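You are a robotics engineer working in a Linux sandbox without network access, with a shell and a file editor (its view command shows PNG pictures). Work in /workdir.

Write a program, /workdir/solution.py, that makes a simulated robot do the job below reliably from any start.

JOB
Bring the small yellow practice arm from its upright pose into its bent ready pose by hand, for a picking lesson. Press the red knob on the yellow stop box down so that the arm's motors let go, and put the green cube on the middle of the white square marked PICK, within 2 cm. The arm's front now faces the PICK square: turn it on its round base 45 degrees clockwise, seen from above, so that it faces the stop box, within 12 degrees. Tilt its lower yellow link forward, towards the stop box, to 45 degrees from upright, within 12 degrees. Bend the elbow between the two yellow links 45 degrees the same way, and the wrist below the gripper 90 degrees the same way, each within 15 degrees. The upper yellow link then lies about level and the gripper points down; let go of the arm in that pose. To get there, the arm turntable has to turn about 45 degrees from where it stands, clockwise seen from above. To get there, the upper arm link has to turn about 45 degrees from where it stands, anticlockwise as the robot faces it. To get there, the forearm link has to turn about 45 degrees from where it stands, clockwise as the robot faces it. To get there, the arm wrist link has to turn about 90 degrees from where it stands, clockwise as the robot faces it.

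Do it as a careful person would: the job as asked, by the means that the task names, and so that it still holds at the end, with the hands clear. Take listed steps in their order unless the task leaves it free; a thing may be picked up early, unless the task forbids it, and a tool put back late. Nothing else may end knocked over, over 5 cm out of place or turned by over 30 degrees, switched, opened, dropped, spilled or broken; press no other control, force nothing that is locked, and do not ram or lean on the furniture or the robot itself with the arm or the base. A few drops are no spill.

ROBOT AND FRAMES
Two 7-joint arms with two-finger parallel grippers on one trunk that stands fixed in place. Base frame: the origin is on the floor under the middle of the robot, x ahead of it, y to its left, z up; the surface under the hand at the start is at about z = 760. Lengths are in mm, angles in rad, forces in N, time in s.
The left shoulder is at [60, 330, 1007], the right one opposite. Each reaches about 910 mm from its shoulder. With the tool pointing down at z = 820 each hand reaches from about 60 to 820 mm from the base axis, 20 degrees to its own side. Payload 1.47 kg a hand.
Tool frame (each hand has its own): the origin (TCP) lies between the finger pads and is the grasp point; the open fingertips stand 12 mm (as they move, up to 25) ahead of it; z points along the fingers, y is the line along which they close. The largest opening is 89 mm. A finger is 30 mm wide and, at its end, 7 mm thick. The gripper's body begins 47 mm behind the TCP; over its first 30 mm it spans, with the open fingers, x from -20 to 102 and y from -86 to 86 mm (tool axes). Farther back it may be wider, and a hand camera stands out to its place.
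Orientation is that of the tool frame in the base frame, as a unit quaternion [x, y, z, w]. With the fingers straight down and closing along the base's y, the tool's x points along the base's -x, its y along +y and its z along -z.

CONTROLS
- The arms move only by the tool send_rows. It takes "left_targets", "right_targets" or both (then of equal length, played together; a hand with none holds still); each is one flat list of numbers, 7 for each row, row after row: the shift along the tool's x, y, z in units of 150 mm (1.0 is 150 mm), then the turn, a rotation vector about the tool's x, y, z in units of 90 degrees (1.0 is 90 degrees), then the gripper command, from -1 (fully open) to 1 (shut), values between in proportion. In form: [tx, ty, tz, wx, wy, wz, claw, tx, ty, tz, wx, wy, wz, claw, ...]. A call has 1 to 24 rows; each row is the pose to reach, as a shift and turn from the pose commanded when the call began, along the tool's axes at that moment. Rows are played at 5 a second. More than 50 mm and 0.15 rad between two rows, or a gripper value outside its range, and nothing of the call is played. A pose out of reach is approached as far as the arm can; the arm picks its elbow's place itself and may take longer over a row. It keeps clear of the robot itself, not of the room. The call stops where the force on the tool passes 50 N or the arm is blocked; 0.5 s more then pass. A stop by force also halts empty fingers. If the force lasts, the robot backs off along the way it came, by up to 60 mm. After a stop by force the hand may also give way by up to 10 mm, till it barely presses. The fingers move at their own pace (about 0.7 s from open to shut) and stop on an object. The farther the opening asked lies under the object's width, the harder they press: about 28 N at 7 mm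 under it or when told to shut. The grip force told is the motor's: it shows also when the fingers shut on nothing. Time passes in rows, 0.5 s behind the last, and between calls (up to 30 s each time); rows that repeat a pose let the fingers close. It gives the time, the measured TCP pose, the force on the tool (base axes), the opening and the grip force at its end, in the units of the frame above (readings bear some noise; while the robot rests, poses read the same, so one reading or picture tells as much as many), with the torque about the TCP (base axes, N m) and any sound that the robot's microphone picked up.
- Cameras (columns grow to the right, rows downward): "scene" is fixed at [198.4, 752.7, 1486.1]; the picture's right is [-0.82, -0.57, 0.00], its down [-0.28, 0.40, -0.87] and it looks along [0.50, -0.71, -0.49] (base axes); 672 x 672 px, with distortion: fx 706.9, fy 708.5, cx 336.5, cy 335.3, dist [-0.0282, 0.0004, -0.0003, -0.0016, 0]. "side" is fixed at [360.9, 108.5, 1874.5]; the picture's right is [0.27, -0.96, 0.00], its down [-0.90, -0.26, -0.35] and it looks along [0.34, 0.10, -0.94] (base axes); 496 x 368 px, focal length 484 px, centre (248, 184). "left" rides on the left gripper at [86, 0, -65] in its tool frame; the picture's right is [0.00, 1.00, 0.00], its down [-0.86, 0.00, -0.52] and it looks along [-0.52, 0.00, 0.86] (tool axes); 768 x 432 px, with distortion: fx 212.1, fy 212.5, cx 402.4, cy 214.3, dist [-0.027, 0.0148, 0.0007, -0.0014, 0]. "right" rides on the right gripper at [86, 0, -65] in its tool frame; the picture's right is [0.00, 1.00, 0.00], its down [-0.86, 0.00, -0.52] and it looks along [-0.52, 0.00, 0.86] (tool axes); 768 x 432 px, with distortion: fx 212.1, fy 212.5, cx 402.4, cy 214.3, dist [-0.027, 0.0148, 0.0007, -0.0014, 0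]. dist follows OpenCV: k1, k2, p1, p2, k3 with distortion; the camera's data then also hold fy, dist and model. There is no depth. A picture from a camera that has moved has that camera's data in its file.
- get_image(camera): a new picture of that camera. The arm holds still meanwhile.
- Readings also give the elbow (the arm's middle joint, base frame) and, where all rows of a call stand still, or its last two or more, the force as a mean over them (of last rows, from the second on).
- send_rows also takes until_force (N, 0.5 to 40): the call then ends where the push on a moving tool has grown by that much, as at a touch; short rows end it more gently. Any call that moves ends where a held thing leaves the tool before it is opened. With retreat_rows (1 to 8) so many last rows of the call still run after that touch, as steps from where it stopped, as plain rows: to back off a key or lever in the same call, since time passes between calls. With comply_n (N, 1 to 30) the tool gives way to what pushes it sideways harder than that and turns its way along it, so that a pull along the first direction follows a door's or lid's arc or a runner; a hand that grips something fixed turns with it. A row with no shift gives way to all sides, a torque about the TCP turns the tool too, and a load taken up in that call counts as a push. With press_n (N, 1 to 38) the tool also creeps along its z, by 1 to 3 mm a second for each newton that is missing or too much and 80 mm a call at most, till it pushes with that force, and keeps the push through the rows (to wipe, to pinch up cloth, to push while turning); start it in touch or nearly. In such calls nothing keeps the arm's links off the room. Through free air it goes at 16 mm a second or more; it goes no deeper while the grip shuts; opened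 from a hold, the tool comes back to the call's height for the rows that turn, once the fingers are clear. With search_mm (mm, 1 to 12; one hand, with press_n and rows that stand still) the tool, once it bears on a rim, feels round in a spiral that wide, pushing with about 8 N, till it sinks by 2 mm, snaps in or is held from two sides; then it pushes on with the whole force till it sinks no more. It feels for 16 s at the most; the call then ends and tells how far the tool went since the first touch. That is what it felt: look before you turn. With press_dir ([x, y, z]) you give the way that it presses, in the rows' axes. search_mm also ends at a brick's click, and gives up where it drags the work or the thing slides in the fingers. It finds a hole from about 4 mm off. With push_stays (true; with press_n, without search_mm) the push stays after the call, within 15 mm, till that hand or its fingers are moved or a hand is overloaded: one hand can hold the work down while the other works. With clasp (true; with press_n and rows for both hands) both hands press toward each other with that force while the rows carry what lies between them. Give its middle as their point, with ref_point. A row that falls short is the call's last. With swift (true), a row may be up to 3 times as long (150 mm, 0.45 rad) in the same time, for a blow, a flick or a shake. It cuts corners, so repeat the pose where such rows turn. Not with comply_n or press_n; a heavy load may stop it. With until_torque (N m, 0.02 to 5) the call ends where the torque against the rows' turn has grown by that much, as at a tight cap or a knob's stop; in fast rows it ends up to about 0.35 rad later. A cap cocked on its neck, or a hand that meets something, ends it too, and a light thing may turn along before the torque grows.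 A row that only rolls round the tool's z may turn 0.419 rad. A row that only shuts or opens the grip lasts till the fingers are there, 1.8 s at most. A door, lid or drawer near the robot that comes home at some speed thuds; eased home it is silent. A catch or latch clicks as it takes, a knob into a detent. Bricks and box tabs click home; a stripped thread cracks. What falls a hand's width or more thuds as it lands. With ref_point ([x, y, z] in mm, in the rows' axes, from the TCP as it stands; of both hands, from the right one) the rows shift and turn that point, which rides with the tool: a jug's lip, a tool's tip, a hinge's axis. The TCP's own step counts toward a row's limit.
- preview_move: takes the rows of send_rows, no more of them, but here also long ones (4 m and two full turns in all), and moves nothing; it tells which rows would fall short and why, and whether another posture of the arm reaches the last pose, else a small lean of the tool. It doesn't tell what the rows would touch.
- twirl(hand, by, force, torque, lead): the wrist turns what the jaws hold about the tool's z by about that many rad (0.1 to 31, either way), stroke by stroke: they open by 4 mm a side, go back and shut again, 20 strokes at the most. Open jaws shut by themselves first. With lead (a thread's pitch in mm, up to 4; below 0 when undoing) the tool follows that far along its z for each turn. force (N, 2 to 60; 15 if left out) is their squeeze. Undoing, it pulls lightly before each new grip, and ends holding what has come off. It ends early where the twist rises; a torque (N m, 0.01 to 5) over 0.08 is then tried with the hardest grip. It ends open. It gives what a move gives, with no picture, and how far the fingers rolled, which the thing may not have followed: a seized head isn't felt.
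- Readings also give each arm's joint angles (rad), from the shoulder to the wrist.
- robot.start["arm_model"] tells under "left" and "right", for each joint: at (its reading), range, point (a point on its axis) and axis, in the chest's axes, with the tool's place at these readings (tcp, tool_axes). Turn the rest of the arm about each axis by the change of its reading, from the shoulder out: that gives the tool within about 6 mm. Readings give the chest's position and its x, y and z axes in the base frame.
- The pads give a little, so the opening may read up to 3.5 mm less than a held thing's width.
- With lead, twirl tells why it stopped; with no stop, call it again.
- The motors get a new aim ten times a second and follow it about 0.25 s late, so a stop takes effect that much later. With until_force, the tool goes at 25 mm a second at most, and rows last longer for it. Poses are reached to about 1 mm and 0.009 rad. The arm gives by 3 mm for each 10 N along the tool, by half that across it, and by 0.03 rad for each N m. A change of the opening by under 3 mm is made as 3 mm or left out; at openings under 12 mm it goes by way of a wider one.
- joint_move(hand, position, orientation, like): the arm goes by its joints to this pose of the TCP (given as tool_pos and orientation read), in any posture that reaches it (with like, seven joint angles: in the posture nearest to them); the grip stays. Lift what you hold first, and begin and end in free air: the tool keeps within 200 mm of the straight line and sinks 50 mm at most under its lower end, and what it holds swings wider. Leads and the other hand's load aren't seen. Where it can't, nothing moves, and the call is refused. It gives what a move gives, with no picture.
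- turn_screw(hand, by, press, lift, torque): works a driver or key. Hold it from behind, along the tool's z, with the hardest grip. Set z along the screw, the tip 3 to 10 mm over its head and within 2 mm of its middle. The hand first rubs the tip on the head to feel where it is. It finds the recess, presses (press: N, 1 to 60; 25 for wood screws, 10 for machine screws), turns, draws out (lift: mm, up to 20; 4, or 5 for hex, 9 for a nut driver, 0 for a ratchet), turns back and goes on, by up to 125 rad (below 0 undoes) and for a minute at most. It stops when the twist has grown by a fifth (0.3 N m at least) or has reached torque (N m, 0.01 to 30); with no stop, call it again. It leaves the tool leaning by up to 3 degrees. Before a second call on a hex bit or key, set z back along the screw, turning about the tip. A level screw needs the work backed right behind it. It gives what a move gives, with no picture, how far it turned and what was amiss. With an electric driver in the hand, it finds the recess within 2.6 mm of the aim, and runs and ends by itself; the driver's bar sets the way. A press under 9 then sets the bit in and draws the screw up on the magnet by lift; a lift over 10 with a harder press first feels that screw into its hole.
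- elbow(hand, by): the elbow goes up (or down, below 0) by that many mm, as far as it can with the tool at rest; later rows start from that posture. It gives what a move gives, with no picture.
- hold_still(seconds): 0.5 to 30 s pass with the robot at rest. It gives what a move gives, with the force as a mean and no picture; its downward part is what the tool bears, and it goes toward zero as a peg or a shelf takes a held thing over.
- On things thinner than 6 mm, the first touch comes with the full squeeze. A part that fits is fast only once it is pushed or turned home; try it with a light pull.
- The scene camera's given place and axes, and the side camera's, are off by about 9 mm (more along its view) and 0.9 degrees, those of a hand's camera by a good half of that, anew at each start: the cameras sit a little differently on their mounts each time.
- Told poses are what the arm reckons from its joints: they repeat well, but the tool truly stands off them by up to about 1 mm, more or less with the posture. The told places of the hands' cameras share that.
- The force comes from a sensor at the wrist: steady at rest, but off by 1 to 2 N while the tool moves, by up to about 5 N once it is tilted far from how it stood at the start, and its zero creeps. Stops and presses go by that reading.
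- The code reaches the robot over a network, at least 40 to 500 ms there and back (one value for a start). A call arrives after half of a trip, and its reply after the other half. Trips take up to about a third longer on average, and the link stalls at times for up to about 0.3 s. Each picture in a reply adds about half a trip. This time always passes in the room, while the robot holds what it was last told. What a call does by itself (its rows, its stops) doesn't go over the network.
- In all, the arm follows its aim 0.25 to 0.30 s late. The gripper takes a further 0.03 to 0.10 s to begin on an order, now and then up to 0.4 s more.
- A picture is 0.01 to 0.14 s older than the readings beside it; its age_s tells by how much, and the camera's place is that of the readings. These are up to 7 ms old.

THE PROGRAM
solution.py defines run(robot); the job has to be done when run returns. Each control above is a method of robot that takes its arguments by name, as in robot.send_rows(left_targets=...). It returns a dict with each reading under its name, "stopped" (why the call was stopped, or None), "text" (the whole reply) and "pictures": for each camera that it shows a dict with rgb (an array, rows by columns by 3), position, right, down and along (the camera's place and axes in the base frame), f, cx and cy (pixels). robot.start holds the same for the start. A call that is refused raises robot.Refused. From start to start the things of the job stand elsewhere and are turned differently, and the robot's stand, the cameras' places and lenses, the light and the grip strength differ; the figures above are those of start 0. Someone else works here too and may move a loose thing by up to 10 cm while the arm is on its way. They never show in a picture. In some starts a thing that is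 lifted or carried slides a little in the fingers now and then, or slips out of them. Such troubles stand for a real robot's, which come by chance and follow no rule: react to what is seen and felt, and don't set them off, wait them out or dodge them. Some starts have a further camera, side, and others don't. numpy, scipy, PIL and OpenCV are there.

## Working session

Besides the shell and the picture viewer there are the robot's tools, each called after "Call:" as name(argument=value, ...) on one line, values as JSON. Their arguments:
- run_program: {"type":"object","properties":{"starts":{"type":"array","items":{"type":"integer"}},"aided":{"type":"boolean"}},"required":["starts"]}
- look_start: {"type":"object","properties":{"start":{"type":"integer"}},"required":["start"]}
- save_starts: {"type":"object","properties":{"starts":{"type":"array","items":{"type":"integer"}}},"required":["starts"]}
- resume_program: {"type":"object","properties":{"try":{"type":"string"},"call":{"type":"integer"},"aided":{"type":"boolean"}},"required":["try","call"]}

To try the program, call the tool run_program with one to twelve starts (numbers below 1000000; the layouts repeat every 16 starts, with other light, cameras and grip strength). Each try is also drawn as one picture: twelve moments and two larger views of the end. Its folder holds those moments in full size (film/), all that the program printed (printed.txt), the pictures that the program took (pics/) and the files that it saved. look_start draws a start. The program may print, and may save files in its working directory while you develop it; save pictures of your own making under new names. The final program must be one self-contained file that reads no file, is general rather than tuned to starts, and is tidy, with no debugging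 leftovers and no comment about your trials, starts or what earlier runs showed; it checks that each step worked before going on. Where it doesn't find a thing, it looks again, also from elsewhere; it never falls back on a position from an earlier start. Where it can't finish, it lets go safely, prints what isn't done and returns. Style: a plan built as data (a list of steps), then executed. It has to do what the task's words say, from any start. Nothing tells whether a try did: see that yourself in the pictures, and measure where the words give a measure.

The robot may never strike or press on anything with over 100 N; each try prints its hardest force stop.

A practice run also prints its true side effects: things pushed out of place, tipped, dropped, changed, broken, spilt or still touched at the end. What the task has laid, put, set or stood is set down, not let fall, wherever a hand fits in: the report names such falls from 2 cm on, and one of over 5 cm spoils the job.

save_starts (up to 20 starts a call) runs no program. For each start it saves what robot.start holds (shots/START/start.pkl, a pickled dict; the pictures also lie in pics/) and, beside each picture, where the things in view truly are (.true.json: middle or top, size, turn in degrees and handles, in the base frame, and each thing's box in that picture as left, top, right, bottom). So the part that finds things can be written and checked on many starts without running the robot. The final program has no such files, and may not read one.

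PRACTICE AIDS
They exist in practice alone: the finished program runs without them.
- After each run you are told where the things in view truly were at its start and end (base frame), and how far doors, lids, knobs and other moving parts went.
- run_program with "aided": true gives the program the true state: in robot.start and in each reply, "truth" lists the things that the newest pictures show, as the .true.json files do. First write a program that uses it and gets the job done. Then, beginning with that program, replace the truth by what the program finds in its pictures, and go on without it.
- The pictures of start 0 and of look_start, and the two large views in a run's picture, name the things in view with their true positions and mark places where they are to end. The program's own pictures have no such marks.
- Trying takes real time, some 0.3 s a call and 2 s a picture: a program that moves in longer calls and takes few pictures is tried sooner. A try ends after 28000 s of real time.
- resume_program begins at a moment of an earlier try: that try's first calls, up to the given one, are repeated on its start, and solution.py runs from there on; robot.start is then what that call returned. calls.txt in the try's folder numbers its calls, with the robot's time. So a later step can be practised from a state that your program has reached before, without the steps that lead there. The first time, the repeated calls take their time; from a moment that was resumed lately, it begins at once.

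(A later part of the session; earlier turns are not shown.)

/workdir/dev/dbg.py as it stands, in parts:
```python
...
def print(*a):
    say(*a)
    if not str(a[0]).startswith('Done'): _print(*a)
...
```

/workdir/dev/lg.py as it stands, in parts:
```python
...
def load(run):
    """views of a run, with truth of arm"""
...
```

View /workdir/runs/018_start859/film.png

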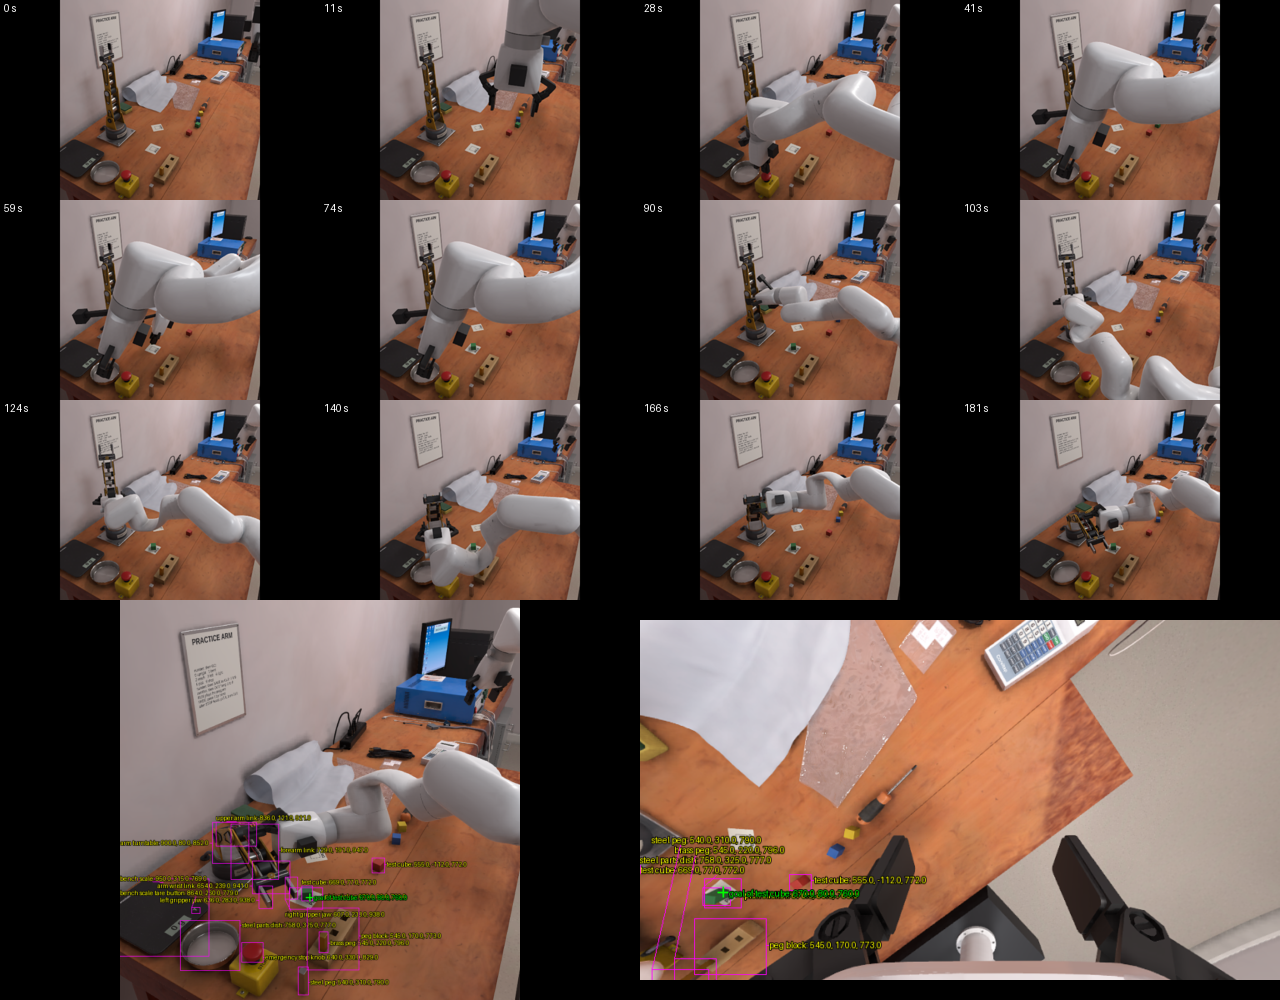

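```bash
cd /workdir; python3 -c "
import pickle,numpy as np
from scipy.spatial.transform import Rotation as R
np.set_printoptions(precision=3,suppress=True)
d=pickle.load(open('runs/018_start859/log.pkl','rb'))
for m in d['moves']:
    if m['n']>=86:
        r=m['r'];print(m['n'],r['left_tool_pos'],r['left_wrist_force'],r['left_ft_torque'],r['left_grip_width'],r['left_grip_force'],r['left_joint angles'],R.from_quat(r['left_orientation']).as_matrix().T.ravel())
        if m['n']>=92:print(r['text'], np.array(m['kw']['left_targets']).reshape(-1,7)[-1])
"
```

```text
86 [693.3, 112.6, 1038.6] [-0.2, -0.5, 0.4] [-0.04, 0.03, 0.01] 70.0 0.1 [1.091, 0.681, -0.552, 1.574, -1.386, 1.246, -0.161] [ 0.5   -0.521 -0.692 -0.479  0.5   -0.722  0.722  0.692  0.   ]
87 [777.2, 192.7, 1038.4] [-0.2, -0.3, 0.4] [-0.05, 0.03, -0.01] 69.5 0.1 [0.873, 0.778, -0.586, 1.433, -1.436, 1.042, -0.175] [ 0.497 -0.522 -0.693 -0.479  0.501 -0.721  0.723  0.69  -0.001]
88 [780.2, 195.2, 1038.5] [-0.2, -0.4, 0.0] [0.0, -0.01, 0.0] 70.0 0.0 [0.864, 0.784, -0.588, 1.424, -1.436, 1.035, -0.176] [ 0.497 -0.522 -0.693 -0.479  0.501 -0.721  0.723  0.69  -0.001]
89 [780.1, 195.1, 1038.7] [0.9, -2.2, 1.2] [0.13, 0.06, 0.38] 32.5 27.6 [0.862, 0.791, -0.585, 1.414, -1.426, 1.047, -0.19] [ 0.5   -0.514 -0.697 -0.486  0.5   -0.717  0.717  0.697 -0.   ]
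90 [765.2, 212.2, 999.0] [-4.4, 2.0, 1.8] [0.16, 0.18, -0.1] 32.0 28.2 [0.894, 0.792, -0.611, 1.532, -1.473, 1.028, 0.48] [ 0.677 -0.701 -0.225 -0.156  0.162 -0.974  0.72   0.694  0.001]
91 [763.6, 214.3, 979.5] [-5.4, 2.7, 2.7] [-0.01, 0.17, -0.17] 32.0 28.5 [0.895, 0.822, -0.611, 1.541, -1.477, 1.026, 0.75] [ 0.693 -0.721  0.006  0.005 -0.004 -1.     0.721  0.693  0.001]
92 [763.6, 214.3, 979.3] [-0.7, 0.5, 0.3] [0.03, 0.04, -0.01] 32.0 28.2 [0.895, 0.822, -0.611, 1.543, -1.477, 1.026, 0.754] [ 0.694 -0.72   0.007  0.007 -0.003 -1.     0.72   0.694  0.003]
time_s: 174.9
left_tool_pos: [763.6, 214.3, 979.3]
left_orientation: [0.651, -0.274, 0.279, -0.651]
left_wrist_force: [-0.7, 0.5, 0.3]
left_ft_torque: [0.03, 0.04, -0.01]
left_grip_width: 32.0
left_grip_force: 28.2
left_joint angles: [0.895, 0.822, -0.611, 1.543, -1.477, 1.026, 0.754]
left_elbow: [236.1, 159.0, 1175.0]
right_tool_pos: [442.1, -651.7, 1117.6]
right_orientation: [0.925, -0.336, 0.164, 0.06]
right_wrist_force: [-0.2, 0.6, -0.1]
right_ft_torque: [-0.09, -0.03, 0.0]
right_grip_width: 88.7
right_grip_force: 0.0
right_joint angles: [-0.955, -0.208, 0.227, 1.943, 0.061, 1.051, -0.049]
right_elbow: [64.0, -315.1, 1304.3]
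left joints allow a turn about the tool's z of: [3.665, -2.269]
chest position: [-0.1, 0.0, 1007.0]
chest axes: [[1.0, 0.0, 0.0], [0.0, 1.0, 0.0], [0.0, 0.0, 1.0]] [-0.008 -0.006  0.008  0.001 -0.001  0.005  1.   ]
93 [765.3, 219.8, 983.4] [-0.5, 4.8, 4.3] [0.0, 0.08, 0.13] 69.2 0.0 [0.888, 0.822, -0.616, 1.536, -1.473, 1.03, 0.747] [ 0.703 -0.711  0.009  0.01  -0.003 -1.     0.711  0.703  0.005]
time_s: 176.2
left_tool_pos: [765.3, 219.8, 983.4]
left_orientation: [-0.652, 0.269, -0.276, 0.653]
left_wrist_force: [-0.5, 4.8, 4.3]
left_mean force: [-1.84, 3.66, 5.39]
left_ft_torque: [0.0, 0.08, 0.13]
left_grip_width: 69.2
left_grip_force: 0.0
left_joint angles: [0.888, 0.822, -0.616, 1.536, -1.473, 1.03, 0.747]
left_elbow: [237.0, 159.9, 1174.9]
right_tool_pos: [442.0, -651.6, 1117.7]
right_orientation: [0.925, -0.336, 0.164, 0.06]
right_wrist_force: [0.1, 0.6, -0.2]
right_mean force: [-0.08, 0.65, -0.06]
right_ft_torque: [-0.09, 0.0, -0.01]
right_grip_width: 88.7
right_grip_force: 0.1
right_joint angles: [-0.955, -0.208, 0.227, 1.943, 0.061, 1.051, -0.049]
right_elbow: [64.0, -315.1, 1304.3]
left joints allow a turn about the tool's z of: [3.665, -2.269]
chest position: [-0.2, 0.1, 1007.0]
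chest axes: [[1.0, 0.0, 0.0001], [0.0, 1.0, -0.0001], [-0.0001, 0.0001, 1.0]] [ 0.     0.     0.     0.     0.     0.    -0.573]
94 [724.7, 198.0, 965.5] [0.2, 3.1, -7.8] [-0.08, 0.18, 1.23] 70.0 3.3 [0.934, 0.902, -0.559, 1.442, -1.264, 1.281, 0.663] [ 0.826 -0.564  0.009  0.015  0.006 -1.     0.564  0.826  0.013]
time_s: 178.3
left_tool_pos: [724.7, 198.0, 965.5]
left_orientation: [-0.672, 0.204, -0.213, 0.679]
left_wrist_force: [0.2, 3.1, -7.8]
left_ft_torque: [-0.08, 0.18, 1.23]
left_grip_width: 70.0
left_grip_force: 3.3
left_joint angles: [0.934, 0.902, -0.559, 1.442, -1.264, 1.281, 0.663]
left_elbow: [235.0, 139.0, 1154.0]
right_tool_pos: [442.6, -651.6, 1117.5]
right_orientation: [0.926, -0.335, 0.164, 0.061]
right_wrist_force: [-0.2, 0.3, -0.3]
right_ft_torque: [-0.07, -0.04, 0.0]
right_grip_width: 88.7
right_grip_force: 0.0
right_joint angles: [-0.955, -0.208, 0.227, 1.941, 0.061, 1.051, -0.049]
right_elbow: [64.0, -315.1, 1304.3]
left joints allow a turn about the tool's z of: [3.665, -2.443]
chest position: [0.1, 0.2, 1007.0]
chest axes: [[1.0, 0.0, -0.0002], [0.0, 1.0, -0.0002], [0.0002, 0.0002, 1.0]]
stops so far: 1, the hardest at 59 N
stopped in row 4 (left hand): the force on the tool passed its limit at 59 N (the readings are from after the stop); the commanded pose is now the measured one [ 0.    -0.    -0.467  0.     0.     0.    -0.573]
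95 [725.0, 198.4, 965.3] [-0.2, 2.9, -5.4] [-0.08, 0.18, 1.14] 69.5 1.6 [0.935, 0.901, -0.56, 1.447, -1.267, 1.278, 0.667] [ 0.824 -0.566  0.01   0.015  0.004 -1.     0.566  0.824  0.012]
time_s: 179.2
left_tool_pos: [725.0, 198.4, 965.3]
left_orientation: [-0.672, 0.205, -0.214, 0.678]
left_wrist_force: [-0.2, 2.9, -5.4]
left_mean force: [-0.22, 2.83, -5.57]
left_ft_torque: [-0.08, 0.18, 1.14]
left_grip_width: 69.5
left_grip_force: 1.6
left_joint angles: [0.935, 0.901, -0.56, 1.447, -1.267, 1.278, 0.667]
left_elbow: [235.0, 140.0, 1154.0]
right_tool_pos: [442.3, -651.6, 1117.6]
right_orientation: [0.925, -0.336, 0.164, 0.061]
right_wrist_force: [-0.3, 0.4, -0.3]
right_mean force: [-0.3, 0.32, -0.34]
right_ft_torque: [-0.08, -0.05, 0.0]
right_grip_width: 88.7
right_grip_force: 0.1
right_joint angles: [-0.955, -0.208, 0.227, 1.943, 0.061, 1.051, -0.049]
right_elbow: [64.0, -315.1, 1304.3]
left joints allow a turn about the tool's z of: [3.665, -2.443]
chest position: [-0.0, 0.1, 1007.0]
chest axes: [[1.0, 0.0, -0.0001], [0.0, 1.0, -0.0001], [0.0001, 0.0001, 1.0]]
stops so far: 1, the hardest at 59 N [ 0.     0.     0.     0.     0.     0.    -0.573]
96 [722.8, 195.4, 965.0] [-0.6, -1.5, -0.7] [-0.05, 0.0, 0.21] 69.2 0.7 [0.934, 0.916, -0.553, 1.422, -1.248, 1.306, 0.661] [ 0.835 -0.55   0.016  0.022  0.005 -1.     0.55   0.835  0.017]
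time_s: 180.7
left_tool_pos: [722.8, 195.4, 965.0]
left_orientation: [-0.673, 0.196, -0.21, 0.681]
left_wrist_force: [-0.6, -1.5, -0.7]
left_ft_torque: [-0.05, 0.0, 0.21]
left_grip_width: 69.2
left_grip_force: 0.7
left_joint angles: [0.934, 0.916, -0.553, 1.422, -1.248, 1.306, 0.661]
left_elbow: [236.1, 138.0, 1150.2]
right_tool_pos: [442.2, -651.8, 1117.5]
right_orientation: [0.925, -0.336, 0.164, 0.06]
right_wrist_force: [0.0, 0.2, -0.2]
right_ft_torque: [-0.06, -0.01, 0.0]
right_grip_width: 88.7
right_grip_force: 0.0
right_joint angles: [-0.955, -0.208, 0.227, 1.943, 0.061, 1.051, -0.049]
right_elbow: [64.0, -315.1, 1304.3]
left joints allow a turn about the tool's z of: [3.665, -2.443]
chest position: [-0.1, -0.1, 1007.0]
chest axes: [[1.0, 0.0, -0.0001], [0.0, 1.0, 0.0001], [0.0001, -0.0001, 1.0]]
stops so far: 1, the hardest at 59 N
stopped in row 4 (left hand): the force on the tool changed by as much as was asked; the commanded pose now lies on the row's line, as far along as the tool got [-0.    -0.    -0.467  0.     0.     0.    -0.573]
```

```bash
cd /workdir; python3 -c "
import cv2,numpy as np
a=cv2.imread('runs/018_start859/pics/107_left.png');b=cv2.imread('runs/018_start859/film/11_181s.png');c=cv2.imread('runs/018_start859/film/10_166s.png');print(b.shape)
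A=cv2.resize(a[0:432,200:600],None,fx=2,fy=2,interpolation=cv2.INTER_CUBIC)
B=cv2.resize(b[300:516,100:316],None,fx=4,fy=4,interpolation=cv2.INTER_CUBIC)
cv2.imwrite('/tmp/a.png',np.hstack([A,B]))
"; cat dev/p4_fit.py dev/p2_calib.py
```

```text
(400, 640, 3)
# ---------------------------------------------------------------- shapes, fitted to close pictures

X, Y, FACING, TILT, ELBOW, WRIST = range(6)
LINK_LENGTHS = (150.0, 130.0, 40.0)


def square(x, y, yaw, side, heights):
    return box((-side / 2, side / 2), (-side / 2, side / 2), heights) @ turn(UP, np.radians(yaw)).T + (x, y, 0)


def cube_shape(cube, view):
    return [(square(*cube, CUBE, (TABLE, TABLE + CUBE)), "green")]


def sticker_shape(sticker, view):
    return [(square(*sticker, 60.0, (TABLE,)), "white")]


def knob_shape(knob, view):
    cap = np.vstack([ring(radius, KNOB_TOP - depth, 16) for radius, depth in ((18, 12), (19, 5), (12, 1))])
    return [(cap + at_height(knob, 0), "red")]


def skeleton(arm):
    """The practice arm's pivots and link directions from the shoulder out, and its hinges' axis."""
    links = [direction(arm[FACING], 90 - bend) for bend in np.cumsum(arm[TILT:])]
    pivots = at_height(arm, SHOULDER) + np.cumsum([0 * UP] + [n * link for n, link in zip(LINK_LENGTHS, links)], axis=0)
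    return pivots, links, direction(arm[FACING] - 90)


def arm_shape(arm, view):
    """The practice arm as slabs across its hinges' axis, the farthest from the camera first."""
    (shoulder, elbow, wrist, bar), links, hinge = skeleton(arm)
    plane = np.array([direction(arm[FACING]), UP])
    disc = ring(1, 0, 16)[:, :2] @ plane
    block = bar + box((-8, 8), (-10, 10), (0,))[:, :2] @ np.array([links[2], np.cross(hinge, links[2])])
    slabs = [(shoulder + 21.5 * disc, -26, 26, "dark"), (elbow + 16 * disc, -18, 18, "dark"),
             (wrist + 13 * disc, -13, 13, None), (block, -32.5, 32.5, "dark")]
    plates = [(shoulder + np.array([(31, -50), (-31, -50), (17, 18), (-17, 18)]) @ plane, 35, shoulder + 13 * disc),
              (np.vstack([shoulder + 21.5 * disc, elbow + 17.5 * disc]), 28.5, elbow + 17 * disc),
              (np.vstack([elbow + 16.5 * disc, wrist + 15 * disc]), 23, wrist + 14 * disc)]
    for (plate, outer, pulley), side in product(plates, (1, -1)):
        shaded_face = side * (outer - 4.6)
        slabs += [(plate, side * (outer - 4.5), side * outer, "yellow"), (plate, shaded_face, shaded_face, None),
                  (pulley, side * outer, side * (outer + 3), None)]
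    eye = (view.position - shoulder) @ hinge
    slabs.sort(key=lambda slab: -abs(eye - np.clip(eye, *sorted(slab[1:3]))))
    return [(np.vstack([outline + near * hinge, outline + far * hinge]), colour)
            for outline, near, far, colour in slabs]


def fit(views, shape, guesses, steps):
    """The values near the best of the guesses with which the shape agrees best with the views."""
    def score(values):
        return sum(view.agreement(shape(values, view)) for view in views)
    return climb(score, max(guesses, key=score), steps, 3)
def finger_solids(opening):
    """Room that the fingers and their linkages take up (tool frame)."""
    half = opening / 2
    pad = box((-16, 16), (half - 1, half + 10), (-25, 14 + (OPEN - opening) / 6))
    linkage = np.vstack([box((-16, 19), (half - 3, half + 20), (-12,)), box((-20, 20), (10, 90), (-50,))])
    return [solid * (1, side, 1) for solid in (pad, linkage) for side in (1, -1)]


def finger_rim(opening):
    """Points on the outline of the open fingers (tool frame), and the way out of it at each."""
    half = opening / 2
    edges = [((-12, half, 12), (12, half, 12), (0, -0.7, 0.7)),
             ((-14.5, half, 10), (-14.5, half, -22), (-0.7, -0.7, 0)),
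             ((15, half + 2.5, 12.5), (15, half + 6, 12.5), (0.7, 0, 0.7)),
             ((15, half + 7, 11), (15, half + 7, 0), (0.7, 0.7, 0))]
    points = np.vstack([np.linspace(a, b, 8) for a, b, _ in edges])
    outward = np.repeat([way for _, _, way in edges], 8, axis=0)
    mirror = np.array([1, -1, 1])
    return np.vstack([points, points * mirror]), np.vstack([outward, outward * mirror])


def mount_error(views):
    """How far a hand's camera truly sits from where the views put it (tool frame), seen on the fingers."""
    logs = [np.log(view.light + 0.05) for view in views]

    def contrast(shifts, reach):
        total = 0.0
        for view, log in zip(views, logs):
            points, outward = finger_rim(view.opening)
            spots = points - np.asarray(shifts)[..., None, :]
            inside, outside = (view.sample(log, view.tool.p + (spots + way * outward) @ view.tool.axes.T)
                               for way in (-reach, reach))
            total = total + np.tanh(1.2 * (outside - inside)).mean(axis=-1)
        return total

    across = np.arange(-12, 13, 2.0)
    shifts = box(across, across, np.arange(-27, 28, 3.0)) @ views[0].axes @ views[0].tool.axes
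    coarse = shifts[np.argmax(contrast(shifts, 2.0))]
    return climb(lambda shift: contrast(shift, 0.7), coarse, (1, 1, 1), 3)[0]Traceback (most recent call last):
  File "<string>", line 6, in <module>
    cv2.imwrite('/tmp/a.png',np.hstack([A,B]))
                             ~~~~~~~~~^^^^^^^
    return _nx.concatenate(arrs, 1, dtype=dtype, casting=casting)
           ~~~~~~~~~~~~~~~^^^^^^^^^^^^^^^^^^^^^^^^^^^^^^^^^^^^^^^
ValueError: all the input array dimensions except for the concatenation axis must match exactly, but along dimension 0, the array at index 0 has size 864 and the array at index 1 has size 400
```

View /tmp/a.png

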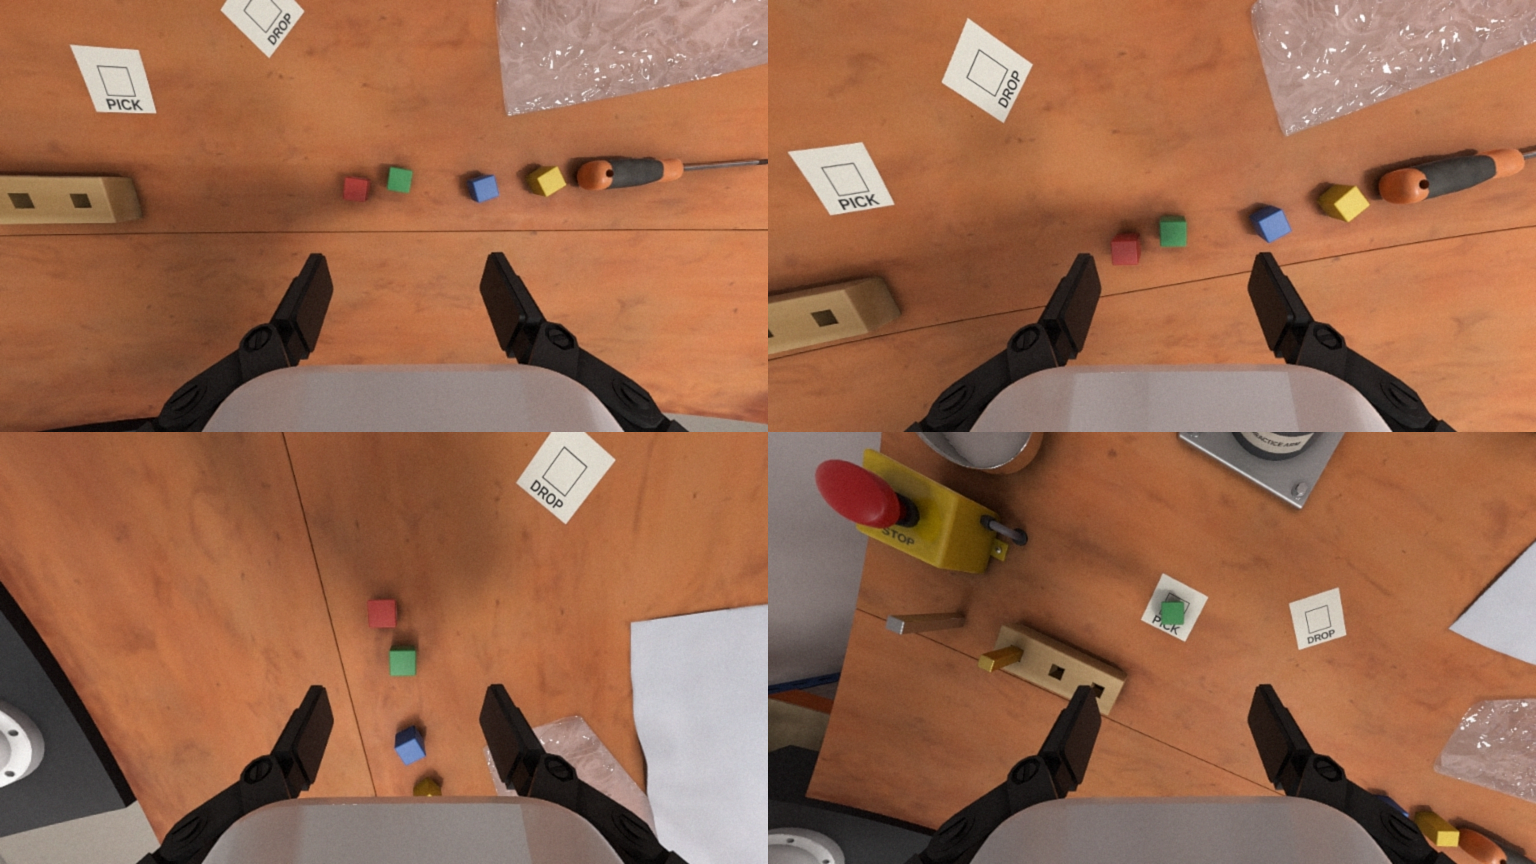

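```bash
cd /workdir; python3 -c "
import cv2,numpy as np
a=cv2.imread('runs/018_start859/pics/107_left.png');b=cv2.imread('runs/018_start859/film/11_181s.png');c=cv2.imread('runs/018_start859/film/10_166s.png');print(b.shape)
A=cv2.resize(a[0:432,200:600],None,fx=2,fy=2,interpolation=cv2.INTER_CUBIC)
B=cv2.resize(b[150:294,130:274],None,fx=6,fy=6,interpolation=cv2.INTER_CUBIC)
cv2.imwrite('/tmp/a2.png',np.hstack([A,B]))
"
```

```text
(400, 640, 3)
```

View /tmp/a2.png

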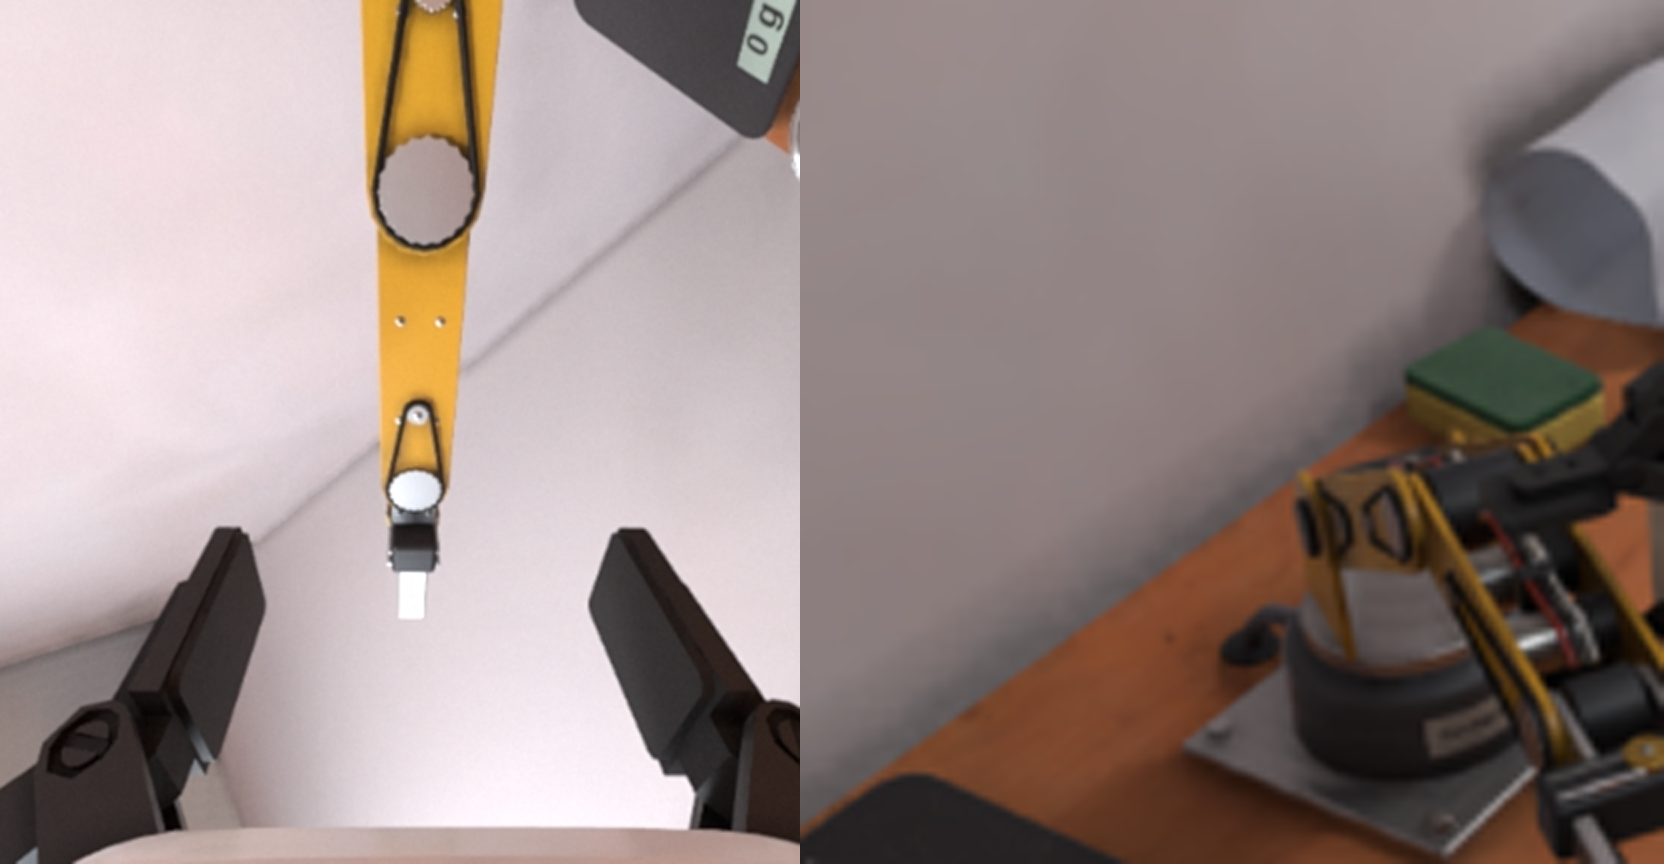

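```bash
cd /workdir; cat > solution.py <<'E'
import numpy as np
def run(robot):
    c70=1-2*70/89
    def go(dz,claw):
        n=int(abs(dz)/10)+1
        rows=[]
        for i in range(n): rows+=[0,0,dz*(i+1)/n/150,0,0,0,claw]
        return robot.send_rows(left_targets=rows)
    at=0
    for d in [-42,-38,-34,-30,-25,-20,-15,-10,-7,-4,-2,0,3]:
        go(d-at,c70);at=d
        a=go(0,1);b=go(0,c70)
        print(d,a['left_grip_width'],a['left_wrist_force'],a['left_ft_torque'],'|',b['left_tool_pos'],b['left_wrist_force'])
E
```

```text
(no output)
```

Call:
resume_program(try="018_start859", call=88)

```text
start 859: the program ran to its end; ended at 215 s after 39 calls; force stops 0; side effects: arm fore is still touched; picture: runs/019_start859/film.png
truly, at the start (base frame, mm): emergency stop knob middle [640.0, 330.0, 836.0], slid to 0.0 (shut 0.0, open 7.0); test cube middle [538.0, -202.0, 772.0], turned 79.0 degrees; pick sticker top [670.0, 80.0, 760.0], turned -90.0 degrees; arm turntable middle [900.0, 80.0, 852.0], turned to 0.0 degrees (shut 0.0, open 90.0); upper arm link middle [900.0, 80.0, 964.0], turned to -0.0 degrees (shut 0.0, open 85.0); forearm link middle [900.0, 80.0, 1100.0], turned to -0.0 degrees (shut 0.0, open 120.0); arm wrist link middle [900.0, 80.0, 1190.0], turned to -0.0 degrees (shut 0.0, open 90.0)
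truly, at the end (base frame, mm): emergency stop knob middle [640.0, 330.0, 829.0], slid to 7.0 (shut 0.0, open 7.0); test cube middle [669.0, 77.0, 772.0], turned 124.0 degrees; pick sticker top [670.0, 80.0, 760.0], turned -90.0 degrees; arm turntable middle [900.0, 80.0, 852.0], turned to -45.2 degrees (shut 0.0, open 90.0); upper arm link middle [853.0, 127.0, 933.0], turned to 49.1 degrees (shut 0.0, open 85.0); forearm link middle [780.0, 201.0, 1022.0], turned to 0.9 degrees (shut 0.0, open 120.0); arm wrist link middle [731.0, 250.0, 1079.0], turned to 0.5 degrees (shut 0.0, open 90.0); left gripper jaw middle [729.0, 290.0, 1104.0], slid to 0.0 (shut 0.0, open 21.0); right gripper jaw middle [691.0, 253.0, 1104.0], slid to 0.0 (shut 0.0, open 21.0); bench scale tare button middle [864.0, 260.0, 779.0], slid to -0.0 (shut 0.0, open 2.0); steel parts dish middle [758.0, 325.0, 777.0], turned -90.0 degrees; bench scale middle [950.0, 315.0, 769.0], turned -90.0 degrees; brass peg middle [545.0, 220.0, 796.0], turned -90.0 degrees; peg block middle [545.0, 170.0, 773.0], turned -90.0 degrees; steel peg middle [540.0, 310.0, 790.0], turned -90.0 degrees; cross screwdriver middle [575.0, -472.0, 775.0], turned -86.0 degrees
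truly, parts that move: emergency stop knob slides from 0 (shut) to 7 (open) mm: 0 at the start, 0 to 7 on the way, 7 at the end; arm turntable turns from 0 (shut) to 90 (open) degrees: 0 at the start, -46.5 to 0.2 on the way, -45.2 at the end; upper arm link turns from 0 (shut) to 85 (open) degrees: -0 at the start, -0.2 to 49.1 on the way, 49.1 at the end; forearm link turns from 0 (shut) to 120 (open) degrees: -0 at the start, -0 to 0.9 on the way, 0.9 at the end; arm wrist link turns from 0 (shut) to 90 (open) degrees: -0 at the start, -0 to 0.5 on the way, 0.5 at the end; open key slides from 0 (shut) to 1 (open) mm: -0 at the start, -0 to -0 on the way, -0 at the end; speed key slides from 0 (shut) to 1 (open) mm: -0 at the start, -0 to -0 on the way, -0 at the end; wrist plus key slides from 0 (shut) to 1 (open) mm: -0 at the start, -0 to -0 on the way, -0 at the end
-42 0.0 [-0.2, -0.6, 0.4] [-0.05, 0.04, 0.01] | [750.2, 166.2, 1038.4] [-0.5, -0.7, 0.0]
-38 34.0 [-1.3, 0.2, 0.5] [0.23, 0.48, 0.03] | [752.6, 169.1, 1038.3] [-0.2, -0.1, 0.3]
-34 34.0 [-0.1, -0.4, -0.1] [0.08, -0.06, 0.08] | [755.7, 172.3, 1038.6] [-0.3, -0.3, 0.0]
-30 33.7 [0.0, -0.4, 0.0] [-0.09, 0.1, 0.1] | [758.2, 174.9, 1038.5] [-0.3, -0.7, 0.3]
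-25 33.7 [-0.3, 0.0, 0.2] [0.11, -0.01, -0.08] | [762.2, 178.5, 1038.7] [-0.2, -0.2, 0.1]
-20 34.0 [-0.6, -0.1, 0.0] [0.05, -0.01, -0.06] | [765.6, 182.0, 1038.5] [-0.8, -0.1, 0.0]
-15 33.7 [-1.2, 0.2, 0.3] [0.15, 0.04, -0.19] | [769.8, 185.2, 1038.9] [-0.6, -0.2, 0.3]
-10 33.7 [-0.9, 0.1, 0.0] [0.2, -0.04, -0.21] | [772.7, 188.7, 1038.9] [-0.5, 0.0, 0.5]
-7 33.7 [-1.5, 0.8, 0.0] [0.25, -0.05, -0.25] | [775.3, 190.8, 1038.4] [-0.3, 0.0, 0.2]
-4 33.7 [-1.1, 0.6, 0.1] [0.14, -0.2, -0.3] | [777.0, 192.9, 1038.5] [-0.2, -0.3, 0.0]
-2 33.7 [-1.7, 1.1, -0.1] [0.22, -0.3, -0.39] | [779.0, 194.0, 1038.3] [-0.2, -0.1, 0.2]
0 33.7 [-2.7, 1.4, -0.1] [0.44, -0.44, -0.33] | [780.5, 195.9, 1038.7] [-0.4, 0.1, 0.3]
3 32.0 [-1.1, 0.6, -0.1] [-0.1, 0.67, -0.32] | [785.0, 196.9, 1039.7] [12.1, -3.1, -3.5]
```

```bash
cd /workdir
for d in runs/01[458]_*; do echo -n "$d "; grep "FIT cube" $d/log.txt | awk '{gsub(/[\[\]]/,""); printf "(%s,%s) ",$4,$5}'; echo; done; cat dev/p1_view.py dev/p3_find.py dev/build.sh
```

```text
runs/014_start0 (606.5,-97.5) (606.8,-97.8) (669.3,128.5) (669.8,127.2) 
runs/014_start1 (534.,-59.) (534.,-59.) (666.6,81.1) 
runs/014_start14 (634.,-254.2) (633.,-254.8) (669.9,-18.8) (667.7,-19.1) 
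runs/014_start5 (635.5,-128.) (635.8,-127.5) (670.3,29.1) (673.3,31.9) 
runs/014_start7 (568.8,-321.8) (566.8,-322.2) (568.6,-321.3) (566.6,-319.3) (668.1,-18.) (667.1,-18.) 
runs/014_start9 (617.8,24.2) (617.8,24.2) (669.8,127.7) (670.8,127.7) 
runs/015_start1 (533.8,-59.) (532.8,-59.) (668.5,82.2) (663.5,78.7) 
runs/015_start10 (626.5,-192.) (625.5,-194.) (670.9,132.9) (670.9,132.6) 
runs/015_start11 (539.,-202.) (537.8,-203.) (670.3,81.2) (667.3,81.9) 
runs/015_start12 (582.,-89.5) (581.8,-89.8) (668.3,81.5) (667.,78.5) 
runs/015_start13 (509.,-11.5) (508.2,-9.8) (670.4,123.) (671.4,125.) 
runs/015_start15 (616.5,-181.8) (616.8,-182.5) (670.4,80.9) (668.9,81.9) 
runs/015_start2 (591.,-179.5) (591.,-180.) (671.4,127.1) (668.1,127.6) 
runs/015_start3 (608.5,-60.5) (607.,-60.5) (668.7,133.3) (666.2,134.5) 
runs/015_start6 (511.5,-130.) (511.5,-130.) (669.3,130.1) (666.8,126.6) 
runs/015_start8 (605.,-82.5) (605.,-84.) (670.,80.5) 
runs/018_start196 (367.8,-192.5) (368.2,-192.5) (670.6,-21.5) (671.9,-19.5) 
runs/018_start200 (605.5,-82.5) (604.,-84.) (669.4,78.5) (671.2,77.3) 
runs/018_start231 (566.5,-323.) (564.5,-323.) (671.7,-18.8) (671.2,-13.8) 
runs/018_start318 (632.8,-253.) (632.8,-253.) (667.5,-19.3) (670.5,-21.8) 
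runs/018_start405 (636.,-127.8) (636.,-127.5) (672.3,29.7) (671.5,32.2) 
runs/018_start520 (605.5,-82.2) (605.,-81.) (671.1,77.4) (672.9,77.6) 
runs/018_start644 (369.5,-193.5) (369.,-192.5) (673.2,-20.6) (673.,-17.3) 
runs/018_start777 (618.5,25.) (619.8,23.8) (671.,132.5) (671.2,135.2) 
runs/018_start859 (539.,-202.5) (539.8,-202.8) (670.4,76.8) 
runs/018_start961 (533.,-59.2) (532.2,-59.5) (670.,78.5) (666.7,78.5) 

# ---------------------------------------------------------------- pictures

BENCH_COLOUR = np.array([0.66, 0.40, 0.26], np.float32)


def ramp(values, low, high):
    return np.clip((values - low) / (high - low), 0, 1).astype(np.float32)


def colour_gains(picture):
    """Gains that give the bench top its usual colour, whatever the light and the camera."""
    rgb = cv2.GaussianBlur(picture["rgb"].astype(np.float32) / 255, (0, 0), 1.0)
    hue, saturation, value = cv2.split(cv2.cvtColor(rgb, cv2.COLOR_RGB2HSV))
    bench = (hue > 5) & (hue < 38) & (saturation > 0.35) & (value > 0.15)
    if bench.sum() < 2000:
        return np.ones(3, np.float32)
    return BENCH_COLOUR / np.median(rgb[bench], axis=0)


class View:
    """A picture with its camera's geometry and maps (0 to 1) of the colours that matter."""

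    def __init__(self, picture, gains):
        self.tool = self.opening = None
        self.position = np.array(picture["position"], float)
        u, _, vt = np.linalg.svd(np.array([picture[k] for k in ("right", "down", "along")], float))
        self.axes = u @ vt
        self.focal = np.array([picture["f"], picture.get("fy", picture["f"])], float)
        self.centre = np.array([picture["cx"], picture["cy"]], float)
        self.dist = np.array(picture.get("dist", np.zeros(5)), float)

        rgb = cv2.GaussianBlur(picture["rgb"].astype(np.float32) / 255, (0, 0), 0.6) * gains
        self.shape = rgb.shape[:2]
        self.light = rgb.max(axis=2) / np.percentile(rgb.max(axis=2), 70)
        r, g, b = cv2.split(np.log(rgb + 0.04))
        lit = ramp(self.light, 0.12, 0.22)
        grey = 1 - ramp(np.maximum(r, g) - b, 0.40, 0.60)
        tint = 2 * g - r - b
        self.yellow = ramp(tint - np.median(tint), 0.10, 0.42) * ramp(r - g, -0.08, 0.02) * lit
        self.green = ramp(g - r, -0.05, 0.35) * ramp(g - b, 0.10, 0.30) * lit
        self.red = ramp(r - g, 0.65, 0.95) * (1 - ramp(g - b, 0.25, 0.40)) * lit
        self.white = grey * ramp(rgb[..., 2] / BENCH_COLOUR[2], 1.3, 1.8)
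        self.dark = 1 - ramp(self.light, 0.35, 0.60)
        self.clutter = ramp(np.hypot(r - g - 0.47, g - b - 0.42), 0.22, 0.34)
        self.obstacle = self.clutter * (1 - cv2.dilate(np.maximum(self.green, self.white), np.ones((5, 5))))
        self.visible = np.ones(self.shape, np.float32)
        self.enlarged = {}

    def project(self, points):
        local = (np.asarray(points, float) - self.position) @ self.axes.T
        xy = np.clip(local[..., :2] / np.maximum(local[..., 2:], 1.0), -3, 3)
        x, y = xy[..., 0], xy[..., 1]
        k1, k2, p1, p2, k3 = self.dist
        rr = x * x + y * y
        radial = 1 + rr * (k1 + rr * (k2 + rr * k3))
        bent = np.stack([x * radial + 2 * p1 * x * y + p2 * (rr + 2 * x * x),
                         y * radial + 2 * p2 * x * y + p1 * (rr + 2 * y * y)], axis=-1)
        return np.where(local[..., 2:] > 1.0, bent * self.focal + self.centre, -1000.0)

    def sample(self, image, points):
        """The image's values at points in space; 0 where they are out of the picture."""
        pixels = self.project(points).astype(np.float32)
        flat = pixels.reshape(-1, 2)
        padded = np.zeros((-(-len(flat) // 1024) * 1024, 2), np.float32)
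        padded[:len(flat)] = flat
        values = cv2.remap(image, padded.reshape(-1, 1024, 2), None, cv2.INTER_LINEAR)
        return values.ravel()[:len(flat)].reshape(pixels.shape[:-1])

    def blank(self, corners):
        """Leave what lies behind a convex solid out of all fits."""
        cv2.fillConvexPoly(self.visible, cv2.convexHull(np.int32(self.project(corners))), 0)

    def agreement(self, solids):
        """Paint convex solids (corners, colour or None) in turn; count pixels that fit less those that don't."""
        outlines = [(cv2.convexHull(np.int32((self.project(corners) + 0.5) * 16 - 4)), colour)
                    for corners, colour in solids]
        every = np.vstack([outline[:, 0] for outline, _ in outlines]) // 8
        size = 2 * np.array(self.shape[::-1])
        (left, top), (right, bottom) = np.clip([every.min(axis=0), every.max(axis=0) + 2], 0, size)
        if left == right or top == bottom:
            return 0.0
        colours = [None] + sorted({colour for _, colour in outlines if colour})
        canvas = np.zeros((bottom - top, right - left), np.uint8)
        for outline, colour in outlines:
            cv2.fillConvexPoly(canvas, outline - np.int32([8 * left, 8 * top]), colours.index(colour), shift=3)
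        total = 0.0
        for label, colour in enumerate(colours[1:], 1):
            if colour not in self.enlarged:
                self.enlarged[colour] = cv2.resize((2 * getattr(self, colour) - 1) * self.visible, None, fx=2, fy=2)
            total += self.enlarged[colour][top:bottom, left:right][canvas == label].sum()
        return total / 4
# ---------------------------------------------------------------- finding things roughly

CUBE = 25.0
KNOB_TOP = TABLE + 89
SHOULDER = TABLE + 115
BENCH = box(np.arange(200, 1101, 6.0), np.arange(-650, 651, 6.0), [0.0])


def ring(radius, z, count=8):
    return np.array([radius * direction(h) + z * UP for h in np.arange(count) * 360 / count])


def share(view, colour, places, offsets):
    """For each place, how much of the colour lies on the offsets around it."""
    return view.sample(getattr(view, colour), places[:, None] + offsets).mean(axis=1)


def patch_votes(views, places, colour, inside, outside, allowed):
    """Per place, how many views show the colour inside and at most the allowed share outside."""
    return sum(share(view, colour, places, inside)
               * (1 - ramp(share(view, colour, places, outside), allowed / 5, allowed)) for view in views)


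def cube_votes(views, places):
    height = TABLE + CUBE / 2
    return patch_votes(views, places, "green", ring(5, height, 4), ring(38, height), 0.3)


def sticker_votes(views, places):
    inside = np.vstack([ring(8, TABLE, 4), ring(22, TABLE)])
    return patch_votes(views, places, "white", inside, ring(55, TABLE, 12), 0.5)


def knob_votes(views, places):
    casing = np.vstack([ring(30, TABLE + 20), ring(30, TABLE + 45)])
    return sum(share(view, "red", places, ring(10, KNOB_TOP - 4, 6))
               * ramp(share(view, "yellow", places, casing), 0.1, 0.6) for view in views)


def arm_votes(views, places):
    """A foot that stands free on the bench, with a yellow column on it."""
    column = sum(np.mean([ramp(share(view, "yellow", places, ring(24, SHOULDER + z, 10)), 0, 0.15)
                          for z in range(-20, 281, 50)], axis=0) ** 3 for view in views)
    foot = patch_votes(views, places, "clutter", ring(50, TABLE + 5), ring(100, TABLE, 12), 1.0)
    return np.minimum(column, 1) * foot
#!/bin/bash
cd /workdir/dev
python3 - "$@" <<'P'
import glob,sys
s='\n\n\n'.join(open(f).read().strip('\n') for f in sorted(glob.glob('p[0-9]_*.py')))+'\n'
if 'dbg' in sys.argv: s+=open('dbg.py').read()
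open('../solution.py','w').write(s);compile(s,'s','exec');print(len(s.split('\n')),'lines')
P
```

```bash
cd /workdir; python3 - <<'E'
import json,glob
for s in list(range(16)):
    f=sorted(glob.glob(f'shots/{s}/pics/*.true.json'))
    T={}
    for x in f:
        d=json.load(open(x))
        d=d if isinstance(d,list) else d.get('things',d)
        for t in d:
            if 'cube' in t['name']: T[(t['name'],tuple(t['centre'][:2]))]=1
    print(s,list(T))
E
grep -B3 -A22 -m1 "FIT cube" runs/014_start7/log.txt | cut -c1-200
```

```text
0 [('test cube', (606.0, -99.0))]
1 [('test cube', (532.0, -60.0))]
2 [('test cube', (587.0, -179.0))]
3 [('test cube', (607.0, -62.0))]
4 [('test cube', (368.0, -192.0))]
5 [('test cube', (635.0, -128.0))]
6 [('test cube', (510.0, -132.0))]
7 [('test cube', (565.0, -322.0))]
8 [('test cube', (605.0, -83.0))]
9 [('test cube', (618.0, 25.0))]
10 [('test cube', (626.0, -193.0))]
11 [('test cube', (538.0, -202.0))]
12 [('test cube', (581.0, -91.0))]
13 [('test cube', (509.0, -8.0))]
14 [('test cube', (632.0, -255.0))]
15 [('test cube', (615.0, -182.0))]
  #24 send_15 l t=42.9 p=536,485,1117 F=0,0,0 w=88.7 q=-0.2,-0.2,-0.1,1.9,-0.0,1.1,0.0 e=52,333,1305  
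  #25 send_10 r t=45.6 p=516,-327,915 F=0,0,-0 w=88.7 q=-0.3,-0.2,0.3,2.5,0.1,0.5,-0.1 e=61,-315,1304  
  #26 look right [7.0, 0.0, -0.0, -0.0, -0.0] [[565.0, -322.0, -100.0]]
    FIT cube_shape 1 [ 568.8 -321.8   80.2] 412
  #27 send_ 2 r t=47.1 p=563,-321,872 F=0,0,-0 w=88.7 q=-0.3,0.1,0.3,2.4,-0.3,0.4,0.4 e=133,-336,1295  
  #28 look right [7.0, 0.0, -0.0, -0.0, -0.0] [[565.0, -322.0, -100.0]]
    FIT cube_shape 1 [ 566.8 -322.2   -9. ] 432
  #29 send_ 1 r t=48.8 p=563,-321,872 F=-0,0,-0 w=45.6 q=-0.3,0.1,0.3,2.4,-0.3,0.4,0.4 e=133,-336,1296  
  #30 send_ 1 r t=49.6 p=561,-322,837 F=0,0,-0 w=45.6 q=-0.3,0.2,0.3,2.4,-0.4,0.3,0.5 e=156,-344,1288  
  #31 send_10 r t=52.5 p=562,-322,800 F=0,0,0 w=45.6 q=-0.2,0.3,0.2,2.4,-0.6,0.2,0.7 e=185,-348,1276 stopped in row 10 (right hand): the force on the tool changed by as mu 
  #32 send_ 3 r t=53.8 p=562,-322,880 F=-0,0,-0 w=45.6 q=-0.3,0.1,0.4,2.4,-0.2,0.4,0.4 e=127,-334,1297  
  #33 send_ 1 r t=55.0 p=562,-322,880 F=-0,-0,-0 w=88.3 q=-0.3,0.1,0.4,2.4,-0.2,0.4,0.4 e=127,-334,1297  
  #34 send_ 2 r t=56.1 p=517,-324,916 F=-0,-0,-1 w=88.3 q=-0.3,-0.2,0.3,2.5,0.1,0.5,-0.1 e=62,-313,1304  
  #35 look right [7.0, 0.0, -0.0, -0.0, -0.0] [[565.0, -322.0, -100.0]]
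    FIT cube_shape 1 [ 568.6 -321.3  -10.5] 405
  #36 send_11 r t=59.4 p=567,-328,873 F=-0,-0,1 w=88.3 q=-0.3,0.2,0.2,2.1,0.4,0.9,-1.8 e=177,-354,1280  
  #37 look right [7.0, 0.0, -0.0, -0.0, -0.0] [[565.0, -322.0, -100.0]]
    FIT cube_shape 1 [ 566.6 -319.3   79.5] 430
  #38 send_ 1 r t=60.9 p=568,-328,872 F=-0,0,-0 w=46.0 q=-0.3,0.2,0.2,2.1,0.4,0.9,-1.8 e=177,-354,1280  
  #39 send_ 1 r t=61.8 p=565,-326,838 F=-0,-0,-0 w=46.0 q=-0.3,0.3,0.2,2.1,0.4,0.8,-1.8 e=191,-358,1273  
  #40 send_10 r t=64.5 p=565,-325,793 F=-0,0,0 w=46.0 q=-0.3,0.4,0.2,2.1,0.5,0.7,-1.9 e=215,-364,1259  
  #41 send_ 1 r t=65.8 p=565,-325,793 F=-0,0,0 w=25.3 q=-0.3,0.4,0.2,2.1,0.5,0.7,-1.9 e=215,-364,1259  
  #42 send_ 4 r t=67.2 p=565,-325,831 F=0,0,-0 w=25.3 q=-0.3,0.3,0.2,2.1,0.4,0.8,-1.8 e=195,-359,1271  
  #43 send_18 r t=71.5 p=663,-22,830 F=-0,-0,-0 w=25.3 q=0.6,0.6,-0.1,1.7,0.1,0.5,-0.1 e=246,-216,1210  
  #44 send_14 r t=75.3 p=663,-22,793 F=-1,0,0 w=25.3 q=0.6,0.7,-0.1,1.7,0.2,0.4,-0.1 e=258,-211,1194 stopped in row 14 (right hand): the force on the tool changed by as mu 
  #45 send_ 1 r t=76.5 p=663,-22,793 F=-0,0,-0 w=54.0 q=0.6,0.7,-0.1,1.7,0.2,0.4,-0.1 e=258,-211,1194  
```

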